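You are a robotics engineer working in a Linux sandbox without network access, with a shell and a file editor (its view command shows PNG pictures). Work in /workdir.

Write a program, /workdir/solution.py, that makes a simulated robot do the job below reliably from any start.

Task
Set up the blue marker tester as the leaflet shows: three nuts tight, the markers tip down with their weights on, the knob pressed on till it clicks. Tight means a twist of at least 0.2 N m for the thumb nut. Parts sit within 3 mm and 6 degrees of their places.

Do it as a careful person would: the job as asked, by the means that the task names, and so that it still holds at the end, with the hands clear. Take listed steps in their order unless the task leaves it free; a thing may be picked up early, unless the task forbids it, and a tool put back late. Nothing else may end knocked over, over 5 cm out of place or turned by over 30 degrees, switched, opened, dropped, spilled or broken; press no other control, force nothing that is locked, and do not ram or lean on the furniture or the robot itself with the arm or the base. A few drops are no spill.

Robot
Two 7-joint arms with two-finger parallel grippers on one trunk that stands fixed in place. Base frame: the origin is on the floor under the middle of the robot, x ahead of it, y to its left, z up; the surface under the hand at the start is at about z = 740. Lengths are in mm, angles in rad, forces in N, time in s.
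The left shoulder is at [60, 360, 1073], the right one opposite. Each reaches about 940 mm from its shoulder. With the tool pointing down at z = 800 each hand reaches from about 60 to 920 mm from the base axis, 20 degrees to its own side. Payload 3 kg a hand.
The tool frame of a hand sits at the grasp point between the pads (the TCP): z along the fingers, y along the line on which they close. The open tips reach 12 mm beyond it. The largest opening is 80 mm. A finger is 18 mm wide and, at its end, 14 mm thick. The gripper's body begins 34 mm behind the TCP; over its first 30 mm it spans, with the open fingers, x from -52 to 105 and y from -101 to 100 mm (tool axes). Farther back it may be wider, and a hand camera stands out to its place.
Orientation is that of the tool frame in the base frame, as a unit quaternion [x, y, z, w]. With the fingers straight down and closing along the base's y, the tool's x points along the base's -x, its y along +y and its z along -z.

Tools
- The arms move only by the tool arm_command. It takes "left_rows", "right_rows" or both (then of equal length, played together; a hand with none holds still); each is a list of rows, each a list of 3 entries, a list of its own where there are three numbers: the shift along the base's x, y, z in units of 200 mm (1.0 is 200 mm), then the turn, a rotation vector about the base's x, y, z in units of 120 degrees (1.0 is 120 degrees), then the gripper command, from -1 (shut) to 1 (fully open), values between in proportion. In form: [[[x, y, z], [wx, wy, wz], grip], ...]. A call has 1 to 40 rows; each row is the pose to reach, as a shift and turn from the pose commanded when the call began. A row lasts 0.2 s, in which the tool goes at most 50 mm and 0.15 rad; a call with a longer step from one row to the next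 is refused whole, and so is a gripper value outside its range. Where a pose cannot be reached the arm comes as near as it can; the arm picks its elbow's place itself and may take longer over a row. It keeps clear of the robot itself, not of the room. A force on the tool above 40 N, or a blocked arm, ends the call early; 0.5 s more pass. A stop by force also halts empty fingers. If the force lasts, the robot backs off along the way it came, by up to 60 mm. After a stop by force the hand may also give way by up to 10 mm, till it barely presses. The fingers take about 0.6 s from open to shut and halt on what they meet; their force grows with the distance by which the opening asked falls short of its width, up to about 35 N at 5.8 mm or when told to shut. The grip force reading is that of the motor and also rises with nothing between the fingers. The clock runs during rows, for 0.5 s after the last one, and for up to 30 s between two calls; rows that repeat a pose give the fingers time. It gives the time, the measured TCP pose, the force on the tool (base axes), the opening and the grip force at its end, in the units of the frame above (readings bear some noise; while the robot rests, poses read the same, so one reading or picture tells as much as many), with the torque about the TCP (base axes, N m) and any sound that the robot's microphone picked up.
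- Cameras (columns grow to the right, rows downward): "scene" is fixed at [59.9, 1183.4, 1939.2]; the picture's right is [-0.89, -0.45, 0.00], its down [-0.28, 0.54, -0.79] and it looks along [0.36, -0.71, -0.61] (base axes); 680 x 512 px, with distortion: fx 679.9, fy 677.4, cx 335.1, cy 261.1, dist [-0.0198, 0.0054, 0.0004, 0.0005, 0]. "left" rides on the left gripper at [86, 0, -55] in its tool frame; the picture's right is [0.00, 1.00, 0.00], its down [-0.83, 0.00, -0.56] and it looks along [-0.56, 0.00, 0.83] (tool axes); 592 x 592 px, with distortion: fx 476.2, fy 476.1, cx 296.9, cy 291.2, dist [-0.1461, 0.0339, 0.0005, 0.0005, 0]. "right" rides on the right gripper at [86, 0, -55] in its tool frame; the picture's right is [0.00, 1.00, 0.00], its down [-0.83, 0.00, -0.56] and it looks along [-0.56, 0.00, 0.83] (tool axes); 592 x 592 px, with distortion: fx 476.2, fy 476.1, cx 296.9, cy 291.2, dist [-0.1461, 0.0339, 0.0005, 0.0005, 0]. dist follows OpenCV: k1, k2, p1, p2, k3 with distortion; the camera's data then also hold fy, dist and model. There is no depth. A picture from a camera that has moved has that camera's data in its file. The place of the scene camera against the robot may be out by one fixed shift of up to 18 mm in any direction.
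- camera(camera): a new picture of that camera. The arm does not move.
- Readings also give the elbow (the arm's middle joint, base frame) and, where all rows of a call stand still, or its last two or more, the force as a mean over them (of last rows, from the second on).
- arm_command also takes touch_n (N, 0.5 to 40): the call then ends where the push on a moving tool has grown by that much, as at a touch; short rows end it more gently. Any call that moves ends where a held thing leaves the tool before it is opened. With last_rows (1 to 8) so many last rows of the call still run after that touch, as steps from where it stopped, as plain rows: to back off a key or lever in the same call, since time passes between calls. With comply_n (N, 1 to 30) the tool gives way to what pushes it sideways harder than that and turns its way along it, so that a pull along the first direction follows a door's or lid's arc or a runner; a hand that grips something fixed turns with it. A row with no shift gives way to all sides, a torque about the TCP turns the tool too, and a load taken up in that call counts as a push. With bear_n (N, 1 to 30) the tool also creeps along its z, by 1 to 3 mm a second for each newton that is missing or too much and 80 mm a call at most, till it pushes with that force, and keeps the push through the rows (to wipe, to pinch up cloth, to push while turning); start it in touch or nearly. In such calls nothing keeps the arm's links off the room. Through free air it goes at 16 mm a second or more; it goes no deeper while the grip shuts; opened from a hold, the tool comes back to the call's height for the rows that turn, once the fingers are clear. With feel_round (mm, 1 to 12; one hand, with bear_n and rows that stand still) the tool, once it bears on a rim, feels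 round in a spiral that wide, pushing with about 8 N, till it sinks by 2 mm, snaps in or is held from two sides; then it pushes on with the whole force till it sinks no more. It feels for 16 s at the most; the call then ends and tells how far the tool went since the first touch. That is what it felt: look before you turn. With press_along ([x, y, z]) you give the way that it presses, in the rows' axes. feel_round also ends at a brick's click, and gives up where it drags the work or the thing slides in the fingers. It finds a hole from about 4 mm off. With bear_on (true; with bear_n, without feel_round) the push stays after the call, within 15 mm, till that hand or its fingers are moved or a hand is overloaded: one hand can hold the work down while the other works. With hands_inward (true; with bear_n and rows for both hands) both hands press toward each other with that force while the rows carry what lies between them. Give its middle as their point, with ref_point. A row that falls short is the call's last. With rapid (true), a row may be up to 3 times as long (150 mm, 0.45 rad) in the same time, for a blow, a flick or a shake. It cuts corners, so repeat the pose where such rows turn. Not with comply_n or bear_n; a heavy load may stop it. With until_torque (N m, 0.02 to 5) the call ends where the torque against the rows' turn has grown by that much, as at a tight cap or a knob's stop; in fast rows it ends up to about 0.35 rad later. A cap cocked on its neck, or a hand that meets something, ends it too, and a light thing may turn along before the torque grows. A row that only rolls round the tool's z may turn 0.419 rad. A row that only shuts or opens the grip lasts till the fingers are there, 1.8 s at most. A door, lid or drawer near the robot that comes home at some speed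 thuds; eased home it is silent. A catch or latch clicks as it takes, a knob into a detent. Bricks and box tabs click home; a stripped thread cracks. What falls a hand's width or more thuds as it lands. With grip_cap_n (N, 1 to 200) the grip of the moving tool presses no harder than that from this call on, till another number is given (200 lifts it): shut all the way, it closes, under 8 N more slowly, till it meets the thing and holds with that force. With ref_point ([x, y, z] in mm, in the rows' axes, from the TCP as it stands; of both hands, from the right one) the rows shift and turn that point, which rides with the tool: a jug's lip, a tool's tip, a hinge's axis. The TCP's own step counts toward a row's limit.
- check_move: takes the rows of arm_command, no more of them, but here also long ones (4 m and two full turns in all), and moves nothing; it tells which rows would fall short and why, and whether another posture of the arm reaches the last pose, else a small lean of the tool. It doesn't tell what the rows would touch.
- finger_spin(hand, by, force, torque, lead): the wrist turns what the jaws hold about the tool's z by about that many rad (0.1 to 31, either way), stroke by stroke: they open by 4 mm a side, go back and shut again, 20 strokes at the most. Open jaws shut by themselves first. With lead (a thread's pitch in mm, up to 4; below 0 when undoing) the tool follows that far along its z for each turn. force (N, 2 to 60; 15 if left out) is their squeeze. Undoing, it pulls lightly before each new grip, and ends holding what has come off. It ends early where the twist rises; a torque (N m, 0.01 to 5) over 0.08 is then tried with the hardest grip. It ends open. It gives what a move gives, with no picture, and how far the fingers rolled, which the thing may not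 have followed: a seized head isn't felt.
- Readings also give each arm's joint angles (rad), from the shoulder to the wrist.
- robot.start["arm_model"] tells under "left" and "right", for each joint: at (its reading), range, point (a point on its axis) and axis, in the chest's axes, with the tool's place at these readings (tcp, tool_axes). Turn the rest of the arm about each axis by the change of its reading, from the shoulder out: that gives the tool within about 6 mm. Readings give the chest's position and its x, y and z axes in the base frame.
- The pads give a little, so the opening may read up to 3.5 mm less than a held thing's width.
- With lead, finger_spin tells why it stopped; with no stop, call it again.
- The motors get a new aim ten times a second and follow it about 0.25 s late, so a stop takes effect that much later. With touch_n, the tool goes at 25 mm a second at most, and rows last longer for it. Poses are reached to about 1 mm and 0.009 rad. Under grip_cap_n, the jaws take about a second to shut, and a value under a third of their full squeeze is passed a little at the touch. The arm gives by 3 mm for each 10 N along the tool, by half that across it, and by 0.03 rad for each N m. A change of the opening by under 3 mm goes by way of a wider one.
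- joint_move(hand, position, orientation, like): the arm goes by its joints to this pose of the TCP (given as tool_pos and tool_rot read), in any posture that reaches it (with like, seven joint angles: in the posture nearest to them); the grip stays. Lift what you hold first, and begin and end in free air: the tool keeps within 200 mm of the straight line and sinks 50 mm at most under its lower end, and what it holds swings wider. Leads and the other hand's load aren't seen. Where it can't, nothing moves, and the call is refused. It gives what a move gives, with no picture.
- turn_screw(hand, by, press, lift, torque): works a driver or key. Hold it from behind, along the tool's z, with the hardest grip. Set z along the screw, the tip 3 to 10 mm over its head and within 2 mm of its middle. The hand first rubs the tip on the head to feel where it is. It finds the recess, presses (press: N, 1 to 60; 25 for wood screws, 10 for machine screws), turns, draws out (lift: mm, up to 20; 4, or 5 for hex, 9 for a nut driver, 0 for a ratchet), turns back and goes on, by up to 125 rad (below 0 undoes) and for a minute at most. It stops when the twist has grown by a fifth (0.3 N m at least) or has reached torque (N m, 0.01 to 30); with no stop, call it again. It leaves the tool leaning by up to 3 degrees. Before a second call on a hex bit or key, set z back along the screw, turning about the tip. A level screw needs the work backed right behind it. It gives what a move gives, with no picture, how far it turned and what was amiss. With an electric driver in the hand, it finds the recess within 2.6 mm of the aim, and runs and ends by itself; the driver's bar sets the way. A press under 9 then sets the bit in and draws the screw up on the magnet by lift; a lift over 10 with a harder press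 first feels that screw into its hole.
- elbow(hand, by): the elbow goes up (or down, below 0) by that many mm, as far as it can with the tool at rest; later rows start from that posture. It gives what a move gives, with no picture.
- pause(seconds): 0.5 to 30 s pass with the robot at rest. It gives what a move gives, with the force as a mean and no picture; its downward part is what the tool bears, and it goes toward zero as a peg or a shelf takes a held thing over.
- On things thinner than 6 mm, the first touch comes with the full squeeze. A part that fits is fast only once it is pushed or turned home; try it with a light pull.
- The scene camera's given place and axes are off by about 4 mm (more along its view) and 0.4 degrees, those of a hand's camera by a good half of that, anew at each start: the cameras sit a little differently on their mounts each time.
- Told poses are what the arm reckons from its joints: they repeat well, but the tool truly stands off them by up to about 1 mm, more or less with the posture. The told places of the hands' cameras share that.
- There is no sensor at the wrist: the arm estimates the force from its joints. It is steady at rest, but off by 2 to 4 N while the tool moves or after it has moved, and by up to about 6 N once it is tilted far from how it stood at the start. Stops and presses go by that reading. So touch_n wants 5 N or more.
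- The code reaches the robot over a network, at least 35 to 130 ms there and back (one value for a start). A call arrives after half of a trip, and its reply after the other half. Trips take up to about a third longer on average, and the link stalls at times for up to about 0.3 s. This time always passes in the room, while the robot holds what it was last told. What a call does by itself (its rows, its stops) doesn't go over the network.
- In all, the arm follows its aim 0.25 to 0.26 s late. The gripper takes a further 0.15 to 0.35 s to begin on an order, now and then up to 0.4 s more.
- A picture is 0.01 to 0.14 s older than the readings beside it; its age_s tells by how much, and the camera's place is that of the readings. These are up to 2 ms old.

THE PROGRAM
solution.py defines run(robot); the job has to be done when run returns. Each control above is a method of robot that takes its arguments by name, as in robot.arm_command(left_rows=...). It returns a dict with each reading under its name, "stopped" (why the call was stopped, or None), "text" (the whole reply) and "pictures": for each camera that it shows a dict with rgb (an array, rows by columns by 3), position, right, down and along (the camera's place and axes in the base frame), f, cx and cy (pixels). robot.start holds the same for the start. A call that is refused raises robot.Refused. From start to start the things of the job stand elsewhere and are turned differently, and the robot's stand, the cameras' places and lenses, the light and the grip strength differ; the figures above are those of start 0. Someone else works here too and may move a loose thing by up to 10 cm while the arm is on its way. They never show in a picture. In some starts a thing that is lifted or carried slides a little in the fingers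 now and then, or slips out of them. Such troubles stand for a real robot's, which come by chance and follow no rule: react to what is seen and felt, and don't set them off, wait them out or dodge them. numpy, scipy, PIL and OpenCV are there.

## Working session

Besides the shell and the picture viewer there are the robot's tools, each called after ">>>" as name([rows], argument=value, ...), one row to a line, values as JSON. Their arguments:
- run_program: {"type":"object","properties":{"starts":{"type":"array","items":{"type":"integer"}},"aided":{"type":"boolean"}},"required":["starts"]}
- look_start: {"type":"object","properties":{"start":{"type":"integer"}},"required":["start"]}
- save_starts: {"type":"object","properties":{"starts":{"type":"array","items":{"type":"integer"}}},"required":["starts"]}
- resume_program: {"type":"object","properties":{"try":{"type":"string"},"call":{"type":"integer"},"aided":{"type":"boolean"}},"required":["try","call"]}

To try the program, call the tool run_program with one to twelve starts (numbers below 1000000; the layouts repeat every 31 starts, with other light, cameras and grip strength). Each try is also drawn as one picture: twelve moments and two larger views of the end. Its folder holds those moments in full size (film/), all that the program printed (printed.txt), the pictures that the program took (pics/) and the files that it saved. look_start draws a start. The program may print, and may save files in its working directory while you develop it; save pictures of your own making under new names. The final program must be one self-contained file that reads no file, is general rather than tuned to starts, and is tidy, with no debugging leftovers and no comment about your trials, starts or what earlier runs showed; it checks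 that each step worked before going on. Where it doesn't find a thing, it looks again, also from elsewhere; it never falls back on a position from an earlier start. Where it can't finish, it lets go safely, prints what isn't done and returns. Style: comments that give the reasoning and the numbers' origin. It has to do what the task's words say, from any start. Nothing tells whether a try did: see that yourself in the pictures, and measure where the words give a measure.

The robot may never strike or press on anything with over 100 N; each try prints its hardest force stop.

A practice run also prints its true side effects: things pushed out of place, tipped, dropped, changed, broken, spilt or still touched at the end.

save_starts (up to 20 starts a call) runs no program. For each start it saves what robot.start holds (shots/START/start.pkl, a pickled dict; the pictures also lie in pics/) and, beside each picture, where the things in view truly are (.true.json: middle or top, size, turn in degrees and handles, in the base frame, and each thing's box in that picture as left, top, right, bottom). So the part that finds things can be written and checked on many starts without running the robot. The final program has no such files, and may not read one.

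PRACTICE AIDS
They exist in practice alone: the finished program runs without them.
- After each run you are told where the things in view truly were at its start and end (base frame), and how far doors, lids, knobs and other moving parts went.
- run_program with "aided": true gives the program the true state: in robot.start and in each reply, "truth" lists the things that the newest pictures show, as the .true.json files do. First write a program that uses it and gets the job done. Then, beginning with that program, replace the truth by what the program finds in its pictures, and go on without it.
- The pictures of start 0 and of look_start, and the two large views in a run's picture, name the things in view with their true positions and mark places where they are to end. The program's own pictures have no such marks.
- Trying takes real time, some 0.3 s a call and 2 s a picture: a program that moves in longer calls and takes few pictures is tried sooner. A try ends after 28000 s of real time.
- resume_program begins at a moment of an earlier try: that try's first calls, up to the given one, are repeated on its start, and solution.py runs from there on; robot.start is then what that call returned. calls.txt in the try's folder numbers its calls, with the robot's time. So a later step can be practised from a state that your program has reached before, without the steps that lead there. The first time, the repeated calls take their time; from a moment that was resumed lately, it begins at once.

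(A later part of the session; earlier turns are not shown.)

>>> run_program(starts=[8,9,10,11,12,13,14,15,16,17,18,19], aided=true)

```text
start 8: the program ran to its end; ended at 52 s after 32 calls; force stops 0; side effects: none; picture: runs/013_start8/film.png
truly, at the start (base frame, mm): thrust ring middle [482.0, 135.0, 745.0], turned -179.0 degrees; test disc middle [728.0, -323.0, 750.0], turned -98.0 degrees; pillar middle [720.0, 166.0, 785.0], turned -90.0 degrees; pillar middle [720.0, 120.0, 785.0], turned -90.0 degrees; bridge bar middle [568.0, -126.0, 745.0], turned -82.0 degrees; guide bush middle [723.0, 39.0, 755.0], turned -175.0 degrees; test marker middle [770.0, 119.0, 820.0], turned -90.0 degrees; load weight middle [650.0, 65.0, 764.0], turned 168.0 degrees; guide bush middle [516.0, 26.0, 755.0], turned 104.0 degrees; test marker middle [770.0, 73.0, 820.0], turned -90.0 degrees; load weight middle [643.0, 240.0, 754.0], turned -154.0 degrees; guide bush middle [419.0, -59.0, 755.0], turned -177.0 degrees; test marker middle [768.0, 166.0, 820.0], turned -90.0 degrees; load weight middle [831.0, 206.0, 754.0], turned 114.0 degrees; thumb nut middle [560.0, -98.0, 757.0], turned 177.0 degrees; thumb nut middle [723.0, 301.0, 747.0], turned -78.0 degrees
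truly, at the end (base frame, mm): thrust ring middle [482.0, 135.0, 745.0], turned -179.0 degrees; test disc middle [728.0, -323.0, 750.0], turned -98.0 degrees; pillar middle [720.0, 166.0, 785.0], turned -90.0 degrees; pillar middle [720.0, 120.0, 785.0], turned -90.0 degrees; bridge bar middle [568.0, -126.0, 745.0], turned -82.0 degrees; guide bush middle [723.0, 39.0, 755.0], turned -175.0 degrees; test marker middle [770.0, 119.0, 820.0], turned -90.0 degrees; load weight middle [650.0, 65.0, 764.0], turned 168.0 degrees; guide bush middle [516.0, 26.0, 755.0], turned 104.0 degrees; test marker middle [770.0, 73.0, 820.0], turned -90.0 degrees; guide bush middle [419.0, -59.0, 755.0], turned -177.0 degrees; test marker middle [768.0, 166.0, 820.0], turned -90.0 degrees; load weight middle [831.0, 206.0, 754.0], turned 114.0 degrees; thumb nut middle [560.0, -98.0, 757.0], turned 177.0 degrees; thumb nut middle [723.0, 301.0, 747.0], turned -78.0 degrees; thumb nut middle [485.0, -164.0, 747.0], turned 50.0 degrees

start 9: the program ran to its end; ended at 58 s after 32 calls; force stops 0; side effects: none; picture: runs/013_start9/film.png
truly, at the start (base frame, mm): thrust ring middle [564.0, -71.0, 755.0], turned 37.0 degrees; test disc middle [724.0, -336.0, 750.0], turned -180.0 degrees; pillar middle [720.0, 166.0, 785.0], turned -90.0 degrees; pillar middle [720.0, 120.0, 785.0], turned -90.0 degrees; bridge bar middle [560.0, -90.0, 745.0], turned -90.0 degrees; guide bush middle [492.0, 49.0, 755.0], turned -28.0 degrees; test marker middle [770.0, 119.0, 820.0], turned -90.0 degrees; load weight middle [758.0, 251.0, 754.0], turned -170.0 degrees; guide bush middle [536.0, -286.0, 753.0], turned 142.0 degrees; test marker middle [770.0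, 73.0, 820.0], turned -90.0 degrees; load weight middle [858.0, 173.0, 754.0], turned 76.0 degrees; guide bush middle [444.0, -106.0, 755.0], turned 95.0 degrees; test marker middle [768.0, 166.0, 820.0], turned -90.0 degrees; load weight middle [603.0, 6.0, 754.0], turned -114.0 degrees; thumb nut middle [450.0, -16.0, 747.0], turned 42.0 degrees; thumb nut middle [443.0, 147.0, 747.0], turned 47.0 degrees
truly, at the end (base frame, mm): thrust ring middle [564.0, -71.0, 755.0], turned 37.0 degrees; test disc middle [724.0, -336.0, 750.0], turned -180.0 degrees; pillar middle [720.0, 166.0, 785.0], turned -90.0 degrees; pillar middle [720.0, 120.0, 785.0], turned -90.0 degrees; bridge bar middle [560.0, -90.0, 745.0], turned -90.0 degrees; guide bush middle [492.0, 49.0, 755.0], turned -28.0 degrees; test marker middle [770.0, 119.0, 820.0], turned -90.0 degrees; load weight middle [758.0, 251.0, 754.0], turned -170.0 degrees; guide bush middle [536.0, -286.0, 753.0], turned 142.0 degrees; test marker middle [770.0, 73.0, 820.0], turned -90.0 degrees; load weight middle [858.0, 173.0, 754.0], turned 76.0 degrees; guide bush middle [444.0, -106.0, 755.0], turned 95.0 degrees; test marker middle [768.0, 166.0, 820.0], turned -90.0 degrees; load weight middle [603.0, 6.0, 754.0], turned -114.0 degrees; thumb nut middle [450.0, -16.0, 747.0], turned 42.0 degrees; thumb nut middle [443.0, 147.0, 747.0], turned 47.0 degrees

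start 10: the program ran to its end; ended at 49 s after 28 calls; force stops 0; side effects: none; picture: runs/013_start10/film.png
truly, at the start (base frame, mm): thrust ring middle [628.0, -45.0, 745.0], turned 167.0 degrees; test disc middle [738.0, -322.0, 750.0], turned -142.0 degrees; pillar middle [770.0, 116.0, 785.0], turned -90.0 degrees; pillar middle [770.0, 70.0, 785.0], turned -90.0 degrees; bridge bar middle [517.0, -241.0, 745.0], turned -61.0 degrees; guide bush middle [529.0, -49.0, 755.0], turned -102.0 degrees; test marker middle [820.0, 69.0, 820.0], turned -90.0 degrees; load weight middle [844.0, 206.0, 754.0], turned -18.0 degrees; guide bush middle [728.0, 204.0, 755.0], turned -79.0 degrees; test marker middle [820.0, 23.0, 820.0], turned -90.0 degrees; load weight middle [432.0, 9.0, 754.0], turned -76.0 degrees; guide bush middle [651.0, 194.0, 755.0], turned -151.0 degrees; test marker middle [818.0, 116.0, 820.0], turned -90.0 degrees; load weight middle [502.0, -316.0, 753.0], turned 133.0 degrees; thumb nut middle [552.0, 224.0, 747.0], turned 106.0 degrees; thumb nut middle [497.0, 36.0, 747.0], turned 79.0 degrees
truly, at the end (base frame, mm): thrust ring middle [628.0, -45.0, 745.0], turned 167.0 degrees; test disc middle [738.0, -322.0, 750.0], turned -142.0 degrees; pillar middle [770.0, 116.0, 785.0], turned -90.0 degrees; pillar middle [770.0, 70.0, 785.0], turned -90.0 degrees; bridge bar middle [517.0, -241.0, 745.0], turned -61.0 degrees; guide bush middle [529.0, -49.0, 755.0], turned -102.0 degrees; test marker middle [820.0, 69.0, 820.0], turned -90.0 degrees; load weight middle [844.0, 206.0, 754.0], turned -18.0 degrees; guide bush middle [728.0, 204.0, 755.0], turned -79.0 degrees; load weight middle [432.0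, 9.0, 754.0], turned -76.0 degrees; guide bush middle [651.0, 194.0, 755.0], turned -151.0 degrees; test marker middle [818.0, 116.0, 820.0], turned -90.0 degrees; load weight middle [502.0, -316.0, 753.0], turned 133.0 degrees; thumb nut middle [552.0, 224.0, 747.0], turned 106.0 degrees; thumb nut middle [497.0, 36.0, 747.0], turned 79.0 degrees; thumb nut middle [568.0, -151.0, 747.0], turned 55.0 degrees

start 11: the program ran to its end; ended at 46 s after 36 calls; force stops 0; side effects: none; picture: runs/013_start11/film.png
truly, at the start (base frame, mm): thrust ring middle [856.0, 109.0, 745.0], turned -22.0 degrees; test disc middle [714.0, -441.0, 750.0], turned -95.0 degrees; pillar middle [720.0, 66.0, 785.0], turned -90.0 degrees; pillar middle [720.0, 20.0, 785.0], turned -90.0 degrees; bridge bar middle [560.0, -190.0, 745.0], turned -90.0 degrees; guide bush middle [650.0, 36.0, 765.0], turned 137.0 degrees; test marker middle [770.0, 19.0, 820.0], turned -90.0 degrees; load weight middle [546.0, 26.0, 764.0], turned -153.0 degrees; guide bush middle [502.0, -305.0, 755.0], turned 109.0 degrees; test marker middle [770.0, -27.0, 820.0], turned -90.0 degrees; load weight middle [799.0, 194.0, 754.0], turned -46.0 degrees; guide bush middle [500.0, -119.0, 755.0], turned 142.0 degrees; test marker middle [768.0, 66.0, 820.0], turned -90.0 degrees; load weight middle [602.0, -154.0, 754.0], turned -53.0 degrees; thumb nut middle [440.0, -129.0, 747.0], turned 1.0 degrees; thumb nut middle [487.0, -176.0, 747.0], turned 178.0 degrees
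truly, at the end (base frame, mm): thrust ring middle [856.0, 109.0, 745.0], turned -22.0 degrees; test disc middle [714.0, -441.0, 750.0], turned -95.0 degrees; pillar middle [720.0, 66.0, 785.0], turned -90.0 degrees; pillar middle [720.0, 20.0, 785.0], turned -90.0 degrees; bridge bar middle [560.0, -190.0, 745.0], turned -90.0 degrees; test marker middle [770.0, 19.0, 820.0], turned -90.0 degrees; guide bush middle [502.0, -305.0, 755.0], turned 109.0 degrees; test marker middle [770.0, -27.0, 820.0], turned -90.0 degrees; load weight middle [799.0, 194.0, 754.0], turned -46.0 degrees; guide bush middle [500.0, -119.0, 755.0], turned 142.0 degrees; test marker middle [768.0, 66.0, 820.0], turned -90.0 degrees; load weight middle [602.0, -154.0, 754.0], turned -53.0 degrees; thumb nut middle [440.0, -129.0, 747.0], turned 1.0 degrees; thumb nut middle [487.0, -176.0, 747.0], turned 178.0 degrees; thumb nut middle [460.0, 17.0, 747.0], turned 94.0 degrees; speed knob middle [452.0, -376.0, 749.0], turned 64.0 degrees

start 12: the program ran to its end; ended at 44 s after 36 calls; force stops 0; side effects: none; picture: runs/013_start12/film.png
truly, at the start (base frame, mm): thrust ring middle [612.0, 44.0, 745.0], turned 76.0 degrees; test disc middle [704.0, -259.0, 750.0], turned 75.0 degrees; pillar middle [770.0, 216.0, 785.0], turned -90.0 degrees; pillar middle [770.0, 170.0, 785.0], turned -90.0 degrees; bridge bar middle [557.0, -79.0, 745.0], turned 36.0 degrees; guide bush middle [825.0, 284.0, 755.0], turned 173.0 degrees; test marker middle [820.0, 168.0, 820.0], turned -90.0 degrees; load weight middle [562.0, 12.0, 754.0], turned 98.0 degrees; guide bush middle [629.0, -111.0, 755.0], turned -151.0 degrees; test marker middle [820.0, 122.0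, 820.0], turned -90.0 degrees; load weight middle [519.0, 104.0, 754.0], turned 170.0 degrees; guide bush middle [665.0, 270.0, 753.0], turned 0.0 degrees; test marker middle [818.0, 216.0, 820.0], turned -90.0 degrees; load weight middle [845.0, 75.0, 754.0], turned -41.0 degrees; thumb nut middle [477.0, 204.0, 747.0], turned 71.0 degrees; thumb nut middle [702.0, 114.0, 757.0], turned -5.0 degrees
truly, at the end (base frame, mm): test disc middle [704.0, -259.0, 750.0], turned 75.0 degrees; pillar middle [770.0, 216.0, 785.0], turned -90.0 degrees; pillar middle [770.0, 170.0, 785.0], turned -90.0 degrees; bridge bar middle [557.0, -79.0, 745.0], turned 36.0 degrees; guide bush middle [825.0, 284.0, 755.0], turned 173.0 degrees; test marker middle [820.0, 168.0, 820.0], turned -90.0 degrees; guide bush middle [629.0, -111.0, 755.0], turned -151.0 degrees; test marker middle [820.0, 122.0, 820.0], turned -90.0 degrees; load weight middle [519.0, 104.0, 754.0], turned 170.0 degrees; guide bush middle [665.0, 270.0, 753.0], turned 0.0 degrees; test marker middle [818.0, 216.0, 820.0], turned -90.0 degrees; thumb nut middle [477.0, 204.0, 747.0], turned 71.0 degrees; thumb nut middle [702.0, 114.0, 757.0], turned -5.0 degrees; thumb nut middle [621.0, 337.0, 747.0], turned -20.0 degrees; speed knob middle [590.0, -272.0, 749.0], turned -140.0 degrees; ink core middle [640.0, -404.0, 794.0], turned -90.0 degrees

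start 13: the program ran to its end; ended at 59 s after 36 calls; force stops 0; side effects: none; picture: runs/013_start13/film.png
truly, at the start (base frame, mm): thrust ring middle [482.0, -5.0, 745.0], turned 91.0 degrees; test disc middle [704.0, -371.0, 750.0], turned -93.0 degrees; pillar middle [720.0, 116.0, 785.0], turned -90.0 degrees; pillar middle [720.0, 70.0, 785.0], turned -90.0 degrees; bridge bar middle [560.0, -140.0, 745.0], turned -90.0 degrees; guide bush middle [897.0, 115.0, 755.0], turned -56.0 degrees; test marker middle [770.0, 69.0, 820.0], turned -90.0 degrees; load weight middle [604.0, -58.0, 754.0], turned 102.0 degrees; guide bush middle [574.0, -114.0, 765.0], turned 51.0 degrees; test marker middle [770.0, 23.0, 820.0], turned -90.0 degrees; load weight middle [548.0, 66.0, 764.0], turned 121.0 degrees; guide bush middle [707.0, -10.0, 761.0], turned 29.0 degrees; test marker middle [768.0, 116.0, 820.0], turned -90.0 degrees; load weight middle [668.0, 199.0, 754.0], turned 135.0 degrees; thumb nut middle [485.0, -87.0, 747.0], turned -21.0 degrees; thumb nut middle [585.0, -298.0, 747.0], turned -162.0 degrees
truly, at the end (base frame, mm): pillar middle [720.0, 116.0, 785.0], turned -90.0 degrees; pillar middle [720.0, 70.0, 785.0], turned -90.0 degrees; bridge bar middle [560.0, -140.0, 745.0], turned -90.0 degrees; guide bush middle [897.0, 115.0, 755.0], turned -56.0 degrees; test marker middle [770.0, 69.0, 820.0], turned -90.0 degrees; load weight middle [604.0, -58.0, 754.0], turned 102.0 degrees; guide bush middle [574.0, -114.0, 765.0], turned 51.0 degrees; test marker middle [770.0, 23.0, 820.0], turned -90.0 degrees; load weight middle [548.0, 66.0, 764.0], turned 121.0 degrees; guide bush middle [707.0, -10.0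, 761.0], turned 29.0 degrees; test marker middle [768.0, 116.0, 820.0], turned -90.0 degrees; load weight middle [668.0, 199.0, 754.0], turned 135.0 degrees; parts board middle [670.0, 70.0, 769.0], turned -90.0 degrees; leaflet middle [929.0, -140.0, 873.0], turned -90.0 degrees

start 14: the program ran to its end; ended at 52 s after 32 calls; force stops 0; side effects: none; picture: runs/013_start14/film.png
truly, at the start (base frame, mm): thrust ring middle [559.0, -66.0, 745.0], turned 13.0 degrees; test disc middle [701.0, -414.0, 750.0], turned -97.0 degrees; pillar middle [720.0, 66.0, 785.0], turned -90.0 degrees; pillar middle [720.0, 20.0, 785.0], turned -90.0 degrees; bridge bar middle [568.0, -204.0, 745.0], turned -88.0 degrees; guide bush middle [874.0, 50.0, 755.0], turned -175.0 degrees; test marker middle [770.0, 18.0, 820.0], turned -90.0 degrees; load weight middle [491.0, 12.0, 754.0], turned 147.0 degrees; guide bush middle [509.0, -237.0, 755.0], turned 135.0 degrees; test marker middle [770.0, -28.0, 820.0], turned -90.0 degrees; load weight middle [601.0, -163.0, 753.0], turned -96.0 degrees; guide bush middle [620.0, 152.0, 755.0], turned 28.0 degrees; test marker middle [768.0, 66.0, 820.0], turned -90.0 degrees; load weight middle [876.0, 121.0, 754.0], turned -3.0 degrees; thumb nut middle [507.0, -124.0, 747.0], turned 164.0 degrees; thumb nut middle [513.0, -323.0, 747.0], turned 135.0 degrees
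truly, at the end (base frame, mm): thrust ring middle [559.0, -66.0, 745.0], turned 13.0 degrees; test disc middle [701.0, -414.0, 750.0], turned -97.0 degrees; pillar middle [720.0, 66.0, 785.0], turned -90.0 degrees; pillar middle [720.0, 20.0, 785.0], turned -90.0 degrees; bridge bar middle [568.0, -204.0, 745.0], turned -88.0 degrees; guide bush middle [874.0, 50.0, 755.0], turned -175.0 degrees; test marker middle [770.0, 18.0, 820.0], turned -90.0 degrees; load weight middle [491.0, 12.0, 754.0], turned 147.0 degrees; guide bush middle [509.0, -237.0, 755.0], turned 135.0 degrees; test marker middle [770.0, -28.0, 820.0], turned -90.0 degrees; load weight middle [601.0, -163.0, 753.0], turned -96.0 degrees; guide bush middle [620.0, 152.0, 755.0], turned 28.0 degrees; test marker middle [768.0, 66.0, 820.0], turned -90.0 degrees; load weight middle [876.0, 121.0, 754.0], turned -3.0 degrees; thumb nut middle [507.0, -124.0, 747.0], turned 164.0 degrees; thumb nut middle [513.0, -323.0, 747.0], turned 135.0 degrees

start 15: the program ran to its end; ended at 54 s after 32 calls; force stops 0; side effects: none; picture: runs/013_start15/film.png
truly, at the start (base frame, mm): thrust ring middle [800.0, 71.0, 748.0], turned -168.0 degrees; test disc middle [494.0, -210.0, 750.0], turned 22.0 degrees; pillar middle [733.0, 256.0, 785.0], turned -92.0 degrees; pillar middle [731.0, 210.0, 785.0], turned -92.0 degrees; bridge bar middle [501.0, -68.0, 745.0], turned 176.0 degrees; guide bush middle [591.0, 355.0, 755.0], turned -141.0 degrees; test marker middle [781.0, 207.0, 820.0], turned -92.0 degrees; load weight middle [514.0, 130.0, 754.0], turned -28.0 degrees; guide bush middle [603.0, -81.0, 765.0], turned -88.0 degrees; test marker middle [780.0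, 161.0, 820.0], turned -92.0 degrees; load weight middle [457.0, 160.0, 754.0], turned -89.0 degrees; guide bush middle [707.0, 163.0, 765.0], turned -161.0 degrees; test marker middle [781.0, 255.0, 820.0], turned -92.0 degrees; load weight middle [651.0, 342.0, 754.0], turned -98.0 degrees; thumb nut middle [501.0, 272.0, 747.0], turned -137.0 degrees; thumb nut middle [542.0, 2.0, 747.0], turned 154.0 degrees
truly, at the end (base frame, mm): thrust ring middle [800.0, 71.0, 748.0], turned -168.0 degrees; test disc middle [494.0, -210.0, 750.0], turned 22.0 degrees; pillar middle [733.0, 256.0, 785.0], turned -92.0 degrees; pillar middle [731.0, 210.0, 785.0], turned -92.0 degrees; bridge bar middle [501.0, -68.0, 745.0], turned 176.0 degrees; guide bush middle [591.0, 355.0, 755.0], turned -141.0 degrees; test marker middle [781.0, 207.0, 820.0], turned -92.0 degrees; load weight middle [514.0, 130.0, 754.0], turned -28.0 degrees; guide bush middle [603.0, -81.0, 765.0], turned -88.0 degrees; test marker middle [780.0, 161.0, 820.0], turned -92.0 degrees; load weight middle [457.0, 160.0, 754.0], turned -89.0 degrees; guide bush middle [707.0, 163.0, 765.0], turned -161.0 degrees; test marker middle [781.0, 255.0, 820.0], turned -92.0 degrees; load weight middle [651.0, 342.0, 754.0], turned -98.0 degrees; thumb nut middle [501.0, 272.0, 747.0], turned -137.0 degrees; thumb nut middle [542.0, 2.0, 747.0], turned 154.0 degrees

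start 16: the program ran to its end; ended at 57 s after 40 calls; force stops 0; side effects: none; picture: runs/013_start16/film.png
truly, at the start (base frame, mm): thrust ring middle [838.0, 79.0, 745.0], turned 65.0 degrees; test disc middle [628.0, -425.0, 750.0], turned -39.0 degrees; pillar middle [720.0, 66.0, 785.0], turned -90.0 degrees; pillar middle [720.0, 20.0, 785.0], turned -90.0 degrees; bridge bar middle [553.0, -178.0, 745.0], turned -92.0 degrees; guide bush middle [469.0, -196.0, 755.0], turned 122.0 degrees; test marker middle [770.0, 18.0, 820.0], turned -90.0 degrees; load weight middle [590.0, -180.0, 753.0], turned -94.0 degrees; guide bush middle [797.0, 138.0, 755.0], turned 42.0 degrees; test marker middle [770.0, -28.0, 820.0], turned -90.0 degrees; load weight middle [797.0, -182.0, 754.0], turned -25.0 degrees; guide bush middle [795.0, -339.0, 755.0], turned -138.0 degrees; test marker middle [768.0, 66.0, 820.0], turned -90.0 degrees; load weight middle [485.0, 31.0, 754.0], turned 29.0 degrees; thumb nut middle [469.0, -132.0, 747.0], turned 153.0 degrees; thumb nut middle [738.0, 175.0, 747.0], turned 162.0 degrees
truly, at the end (base frame, mm): thrust ring middle [838.0, 79.0, 745.0], turned 65.0 degrees; test disc middle [628.0, -425.0, 750.0], turned -39.0 degrees; pillar middle [720.0, 66.0, 785.0], turned -90.0 degrees; pillar middle [720.0, 20.0, 785.0], turned -90.0 degrees; bridge bar middle [553.0, -178.0, 745.0], turned -92.0 degrees; guide bush middle [469.0, -196.0, 755.0], turned 122.0 degrees; test marker middle [770.0, 18.0, 820.0], turned -90.0 degrees; load weight middle [590.0, -180.0, 753.0], turned -94.0 degrees; guide bush middle [797.0, 138.0, 755.0], turned 42.0 degrees; test marker middle [770.0, -28.0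, 820.0], turned -90.0 degrees; load weight middle [797.0, -182.0, 754.0], turned -25.0 degrees; guide bush middle [795.0, -339.0, 755.0], turned -138.0 degrees; test marker middle [768.0, 66.0, 820.0], turned -90.0 degrees; load weight middle [485.0, 31.0, 754.0], turned 29.0 degrees; thumb nut middle [469.0, -132.0, 747.0], turned 153.0 degrees; thumb nut middle [738.0, 175.0, 747.0], turned 162.0 degrees

start 17: the program ran to its end; ended at 50 s after 28 calls; force stops 0; side effects: none; picture: runs/013_start17/film.png
truly, at the start (base frame, mm): thrust ring middle [592.0, 224.0, 745.0], turned -50.0 degrees; test disc middle [707.0, -376.0, 750.0], turned 87.0 degrees; pillar middle [720.0, 116.0, 785.0], turned -90.0 degrees; pillar middle [720.0, 70.0, 785.0], turned -90.0 degrees; bridge bar middle [554.0, -256.0, 745.0], turned -93.0 degrees; guide bush middle [647.0, 190.0, 755.0], turned -52.0 degrees; test marker middle [770.0, 70.0, 820.0], turned -90.0 degrees; load weight middle [469.0, -119.0, 754.0], turned -62.0 degrees; guide bush middle [513.0, 159.0, 755.0], turned 180.0 degrees; test marker middle [770.0, 24.0, 820.0], turned -90.0 degrees; load weight middle [527.0, -44.0, 754.0], turned 49.0 degrees; guide bush middle [567.0, -266.0, 765.0], turned -19.0 degrees; test marker middle [768.0, 116.0, 820.0], turned -90.0 degrees; load weight middle [703.0, -13.0, 760.0], turned -156.0 degrees; thumb nut middle [460.0, 37.0, 747.0], turned -146.0 degrees; thumb nut middle [427.0, -54.0, 747.0], turned -67.0 degrees
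truly, at the end (base frame, mm): thrust ring middle [592.0, 224.0, 745.0], turned -50.0 degrees; test disc middle [707.0, -376.0, 750.0], turned 87.0 degrees; pillar middle [720.0, 116.0, 785.0], turned -90.0 degrees; pillar middle [720.0, 70.0, 785.0], turned -90.0 degrees; bridge bar middle [554.0, -256.0, 745.0], turned -93.0 degrees; guide bush middle [647.0, 190.0, 755.0], turned -52.0 degrees; test marker middle [770.0, 70.0, 820.0], turned -90.0 degrees; load weight middle [469.0, -119.0, 754.0], turned -62.0 degrees; guide bush middle [513.0, 159.0, 755.0], turned 180.0 degrees; test marker middle [770.0, 24.0, 820.0], turned -90.0 degrees; load weight middle [527.0, -44.0, 754.0], turned 49.0 degrees; guide bush middle [567.0, -266.0, 765.0], turned -19.0 degrees; test marker middle [768.0, 116.0, 820.0], turned -90.0 degrees; load weight middle [703.0, -13.0, 760.0], turned -156.0 degrees; thumb nut middle [460.0, 37.0, 747.0], turned -146.0 degrees; thumb nut middle [427.0, -54.0, 747.0], turned -67.0 degrees

start 18: the program ran to its end; ended at 56 s after 36 calls; force stops 0; side effects: none; picture: runs/013_start18/film.png
truly, at the start (base frame, mm): thrust ring middle [653.0, 10.0, 745.0], turned 111.0 degrees; test disc middle [583.0, -310.0, 750.0], turned 37.0 degrees; pillar middle [770.0, 166.0, 785.0], turned -90.0 degrees; pillar middle [770.0, 120.0, 785.0], turned -90.0 degrees; bridge bar middle [604.0, -97.0, 745.0], turned -91.0 degrees; guide bush middle [443.0, 7.0, 755.0], turned 81.0 degrees; test marker middle [820.0, 119.0, 820.0], turned -90.0 degrees; load weight middle [925.0, 205.0, 754.0], turned -33.0 degrees; guide bush middle [593.0, -42.0, 765.0], turned -85.0 degrees; test marker middle [820.0, 73.0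, 820.0], turned -90.0 degrees; load weight middle [615.0, 230.0, 754.0], turned 130.0 degrees; guide bush middle [544.0, 153.0, 755.0], turned -66.0 degrees; test marker middle [818.0, 166.0, 820.0], turned -90.0 degrees; load weight middle [539.0, -134.0, 754.0], turned -134.0 degrees; thumb nut middle [686.0, 90.0, 757.0], turned -119.0 degrees; thumb nut middle [589.0, 14.0, 752.0], turned 131.0 degrees
truly, at the end (base frame, mm): thrust ring middle [653.0, 10.0, 745.0], turned 111.0 degrees; test disc middle [583.0, -310.0, 750.0], turned 37.0 degrees; pillar middle [770.0, 166.0, 785.0], turned -90.0 degrees; pillar middle [770.0, 120.0, 785.0], turned -90.0 degrees; bridge bar middle [604.0, -97.0, 745.0], turned -91.0 degrees; guide bush middle [443.0, 7.0, 755.0], turned 81.0 degrees; test marker middle [820.0, 119.0, 820.0], turned -90.0 degrees; load weight middle [925.0, 205.0, 754.0], turned -33.0 degrees; guide bush middle [593.0, -42.0, 765.0], turned -85.0 degrees; test marker middle [820.0, 73.0, 820.0], turned -90.0 degrees; load weight middle [615.0, 230.0, 754.0], turned 130.0 degrees; guide bush middle [544.0, 153.0, 755.0], turned -66.0 degrees; test marker middle [818.0, 166.0, 820.0], turned -90.0 degrees; load weight middle [539.0, -134.0, 754.0], turned -134.0 degrees; thumb nut middle [686.0, 90.0, 757.0], turned -119.0 degrees; thumb nut middle [589.0, 14.0, 752.0], turned 131.0 degrees

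start 19: the program ran to its end; ended at 62 s after 44 calls; force stops 0; side effects: none; picture: runs/013_start19/film.png
truly, at the start (base frame, mm): thrust ring middle [536.0, 98.0, 745.0], turned 175.0 degrees; test disc middle [666.0, -387.0, 750.0], turned -179.0 degrees; pillar middle [770.0, 116.0, 785.0], turned -90.0 degrees; pillar middle [770.0, 70.0, 785.0], turned -90.0 degrees; bridge bar middle [622.0, -197.0, 745.0], turned -81.0 degrees; guide bush middle [528.0, -88.0, 755.0], turned -128.0 degrees; test marker middle [820.0, 69.0, 820.0], turned -90.0 degrees; load weight middle [847.0, -22.0, 754.0], turned 168.0 degrees; guide bush middle [642.0, -140.0, 755.0], turned 176.0 degrees; test marker middle [820.0, 23.0, 820.0], turned -90.0 degrees; load weight middle [833.0, 232.0, 754.0], turned -150.0 degrees; guide bush middle [620.0, 100.0, 765.0], turned 107.0 degrees; test marker middle [818.0, 116.0, 820.0], turned -90.0 degrees; load weight middle [882.0, 150.0, 754.0], turned 145.0 degrees; thumb nut middle [668.0, 149.0, 752.0], turned -64.0 degrees; thumb nut middle [664.0, -286.0, 752.0], turned 171.0 degrees
truly, at the end (base frame, mm): thrust ring middle [536.0, 98.0, 745.0], turned 175.0 degrees; test disc middle [666.0, -387.0, 750.0], turned -179.0 degrees; pillar middle [770.0, 116.0, 785.0], turned -90.0 degrees; pillar middle [770.0, 70.0, 785.0], turned -90.0 degrees; bridge bar middle [622.0, -197.0, 745.0], turned -81.0 degrees; guide bush middle [528.0, -88.0, 755.0], turned -128.0 degrees; test marker middle [820.0, 69.0, 820.0], turned -90.0 degrees; load weight middle [847.0, -22.0, 754.0], turned 168.0 degrees; test marker middle [820.0, 23.0, 820.0], turned -90.0 degrees; load weight middle [833.0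, 232.0, 754.0], turned -150.0 degrees; guide bush middle [620.0, 100.0, 765.0], turned 107.0 degrees; test marker middle [818.0, 116.0, 820.0], turned -90.0 degrees; load weight middle [882.0, 150.0, 754.0], turned 145.0 degrees; thumb nut middle [668.0, 149.0, 752.0], turned -64.0 degrees; thumb nut middle [512.0, -183.0, 747.0], turned -60.0 degrees; speed knob middle [601.0, -46.0, 749.0], turned -15.0 degrees
```

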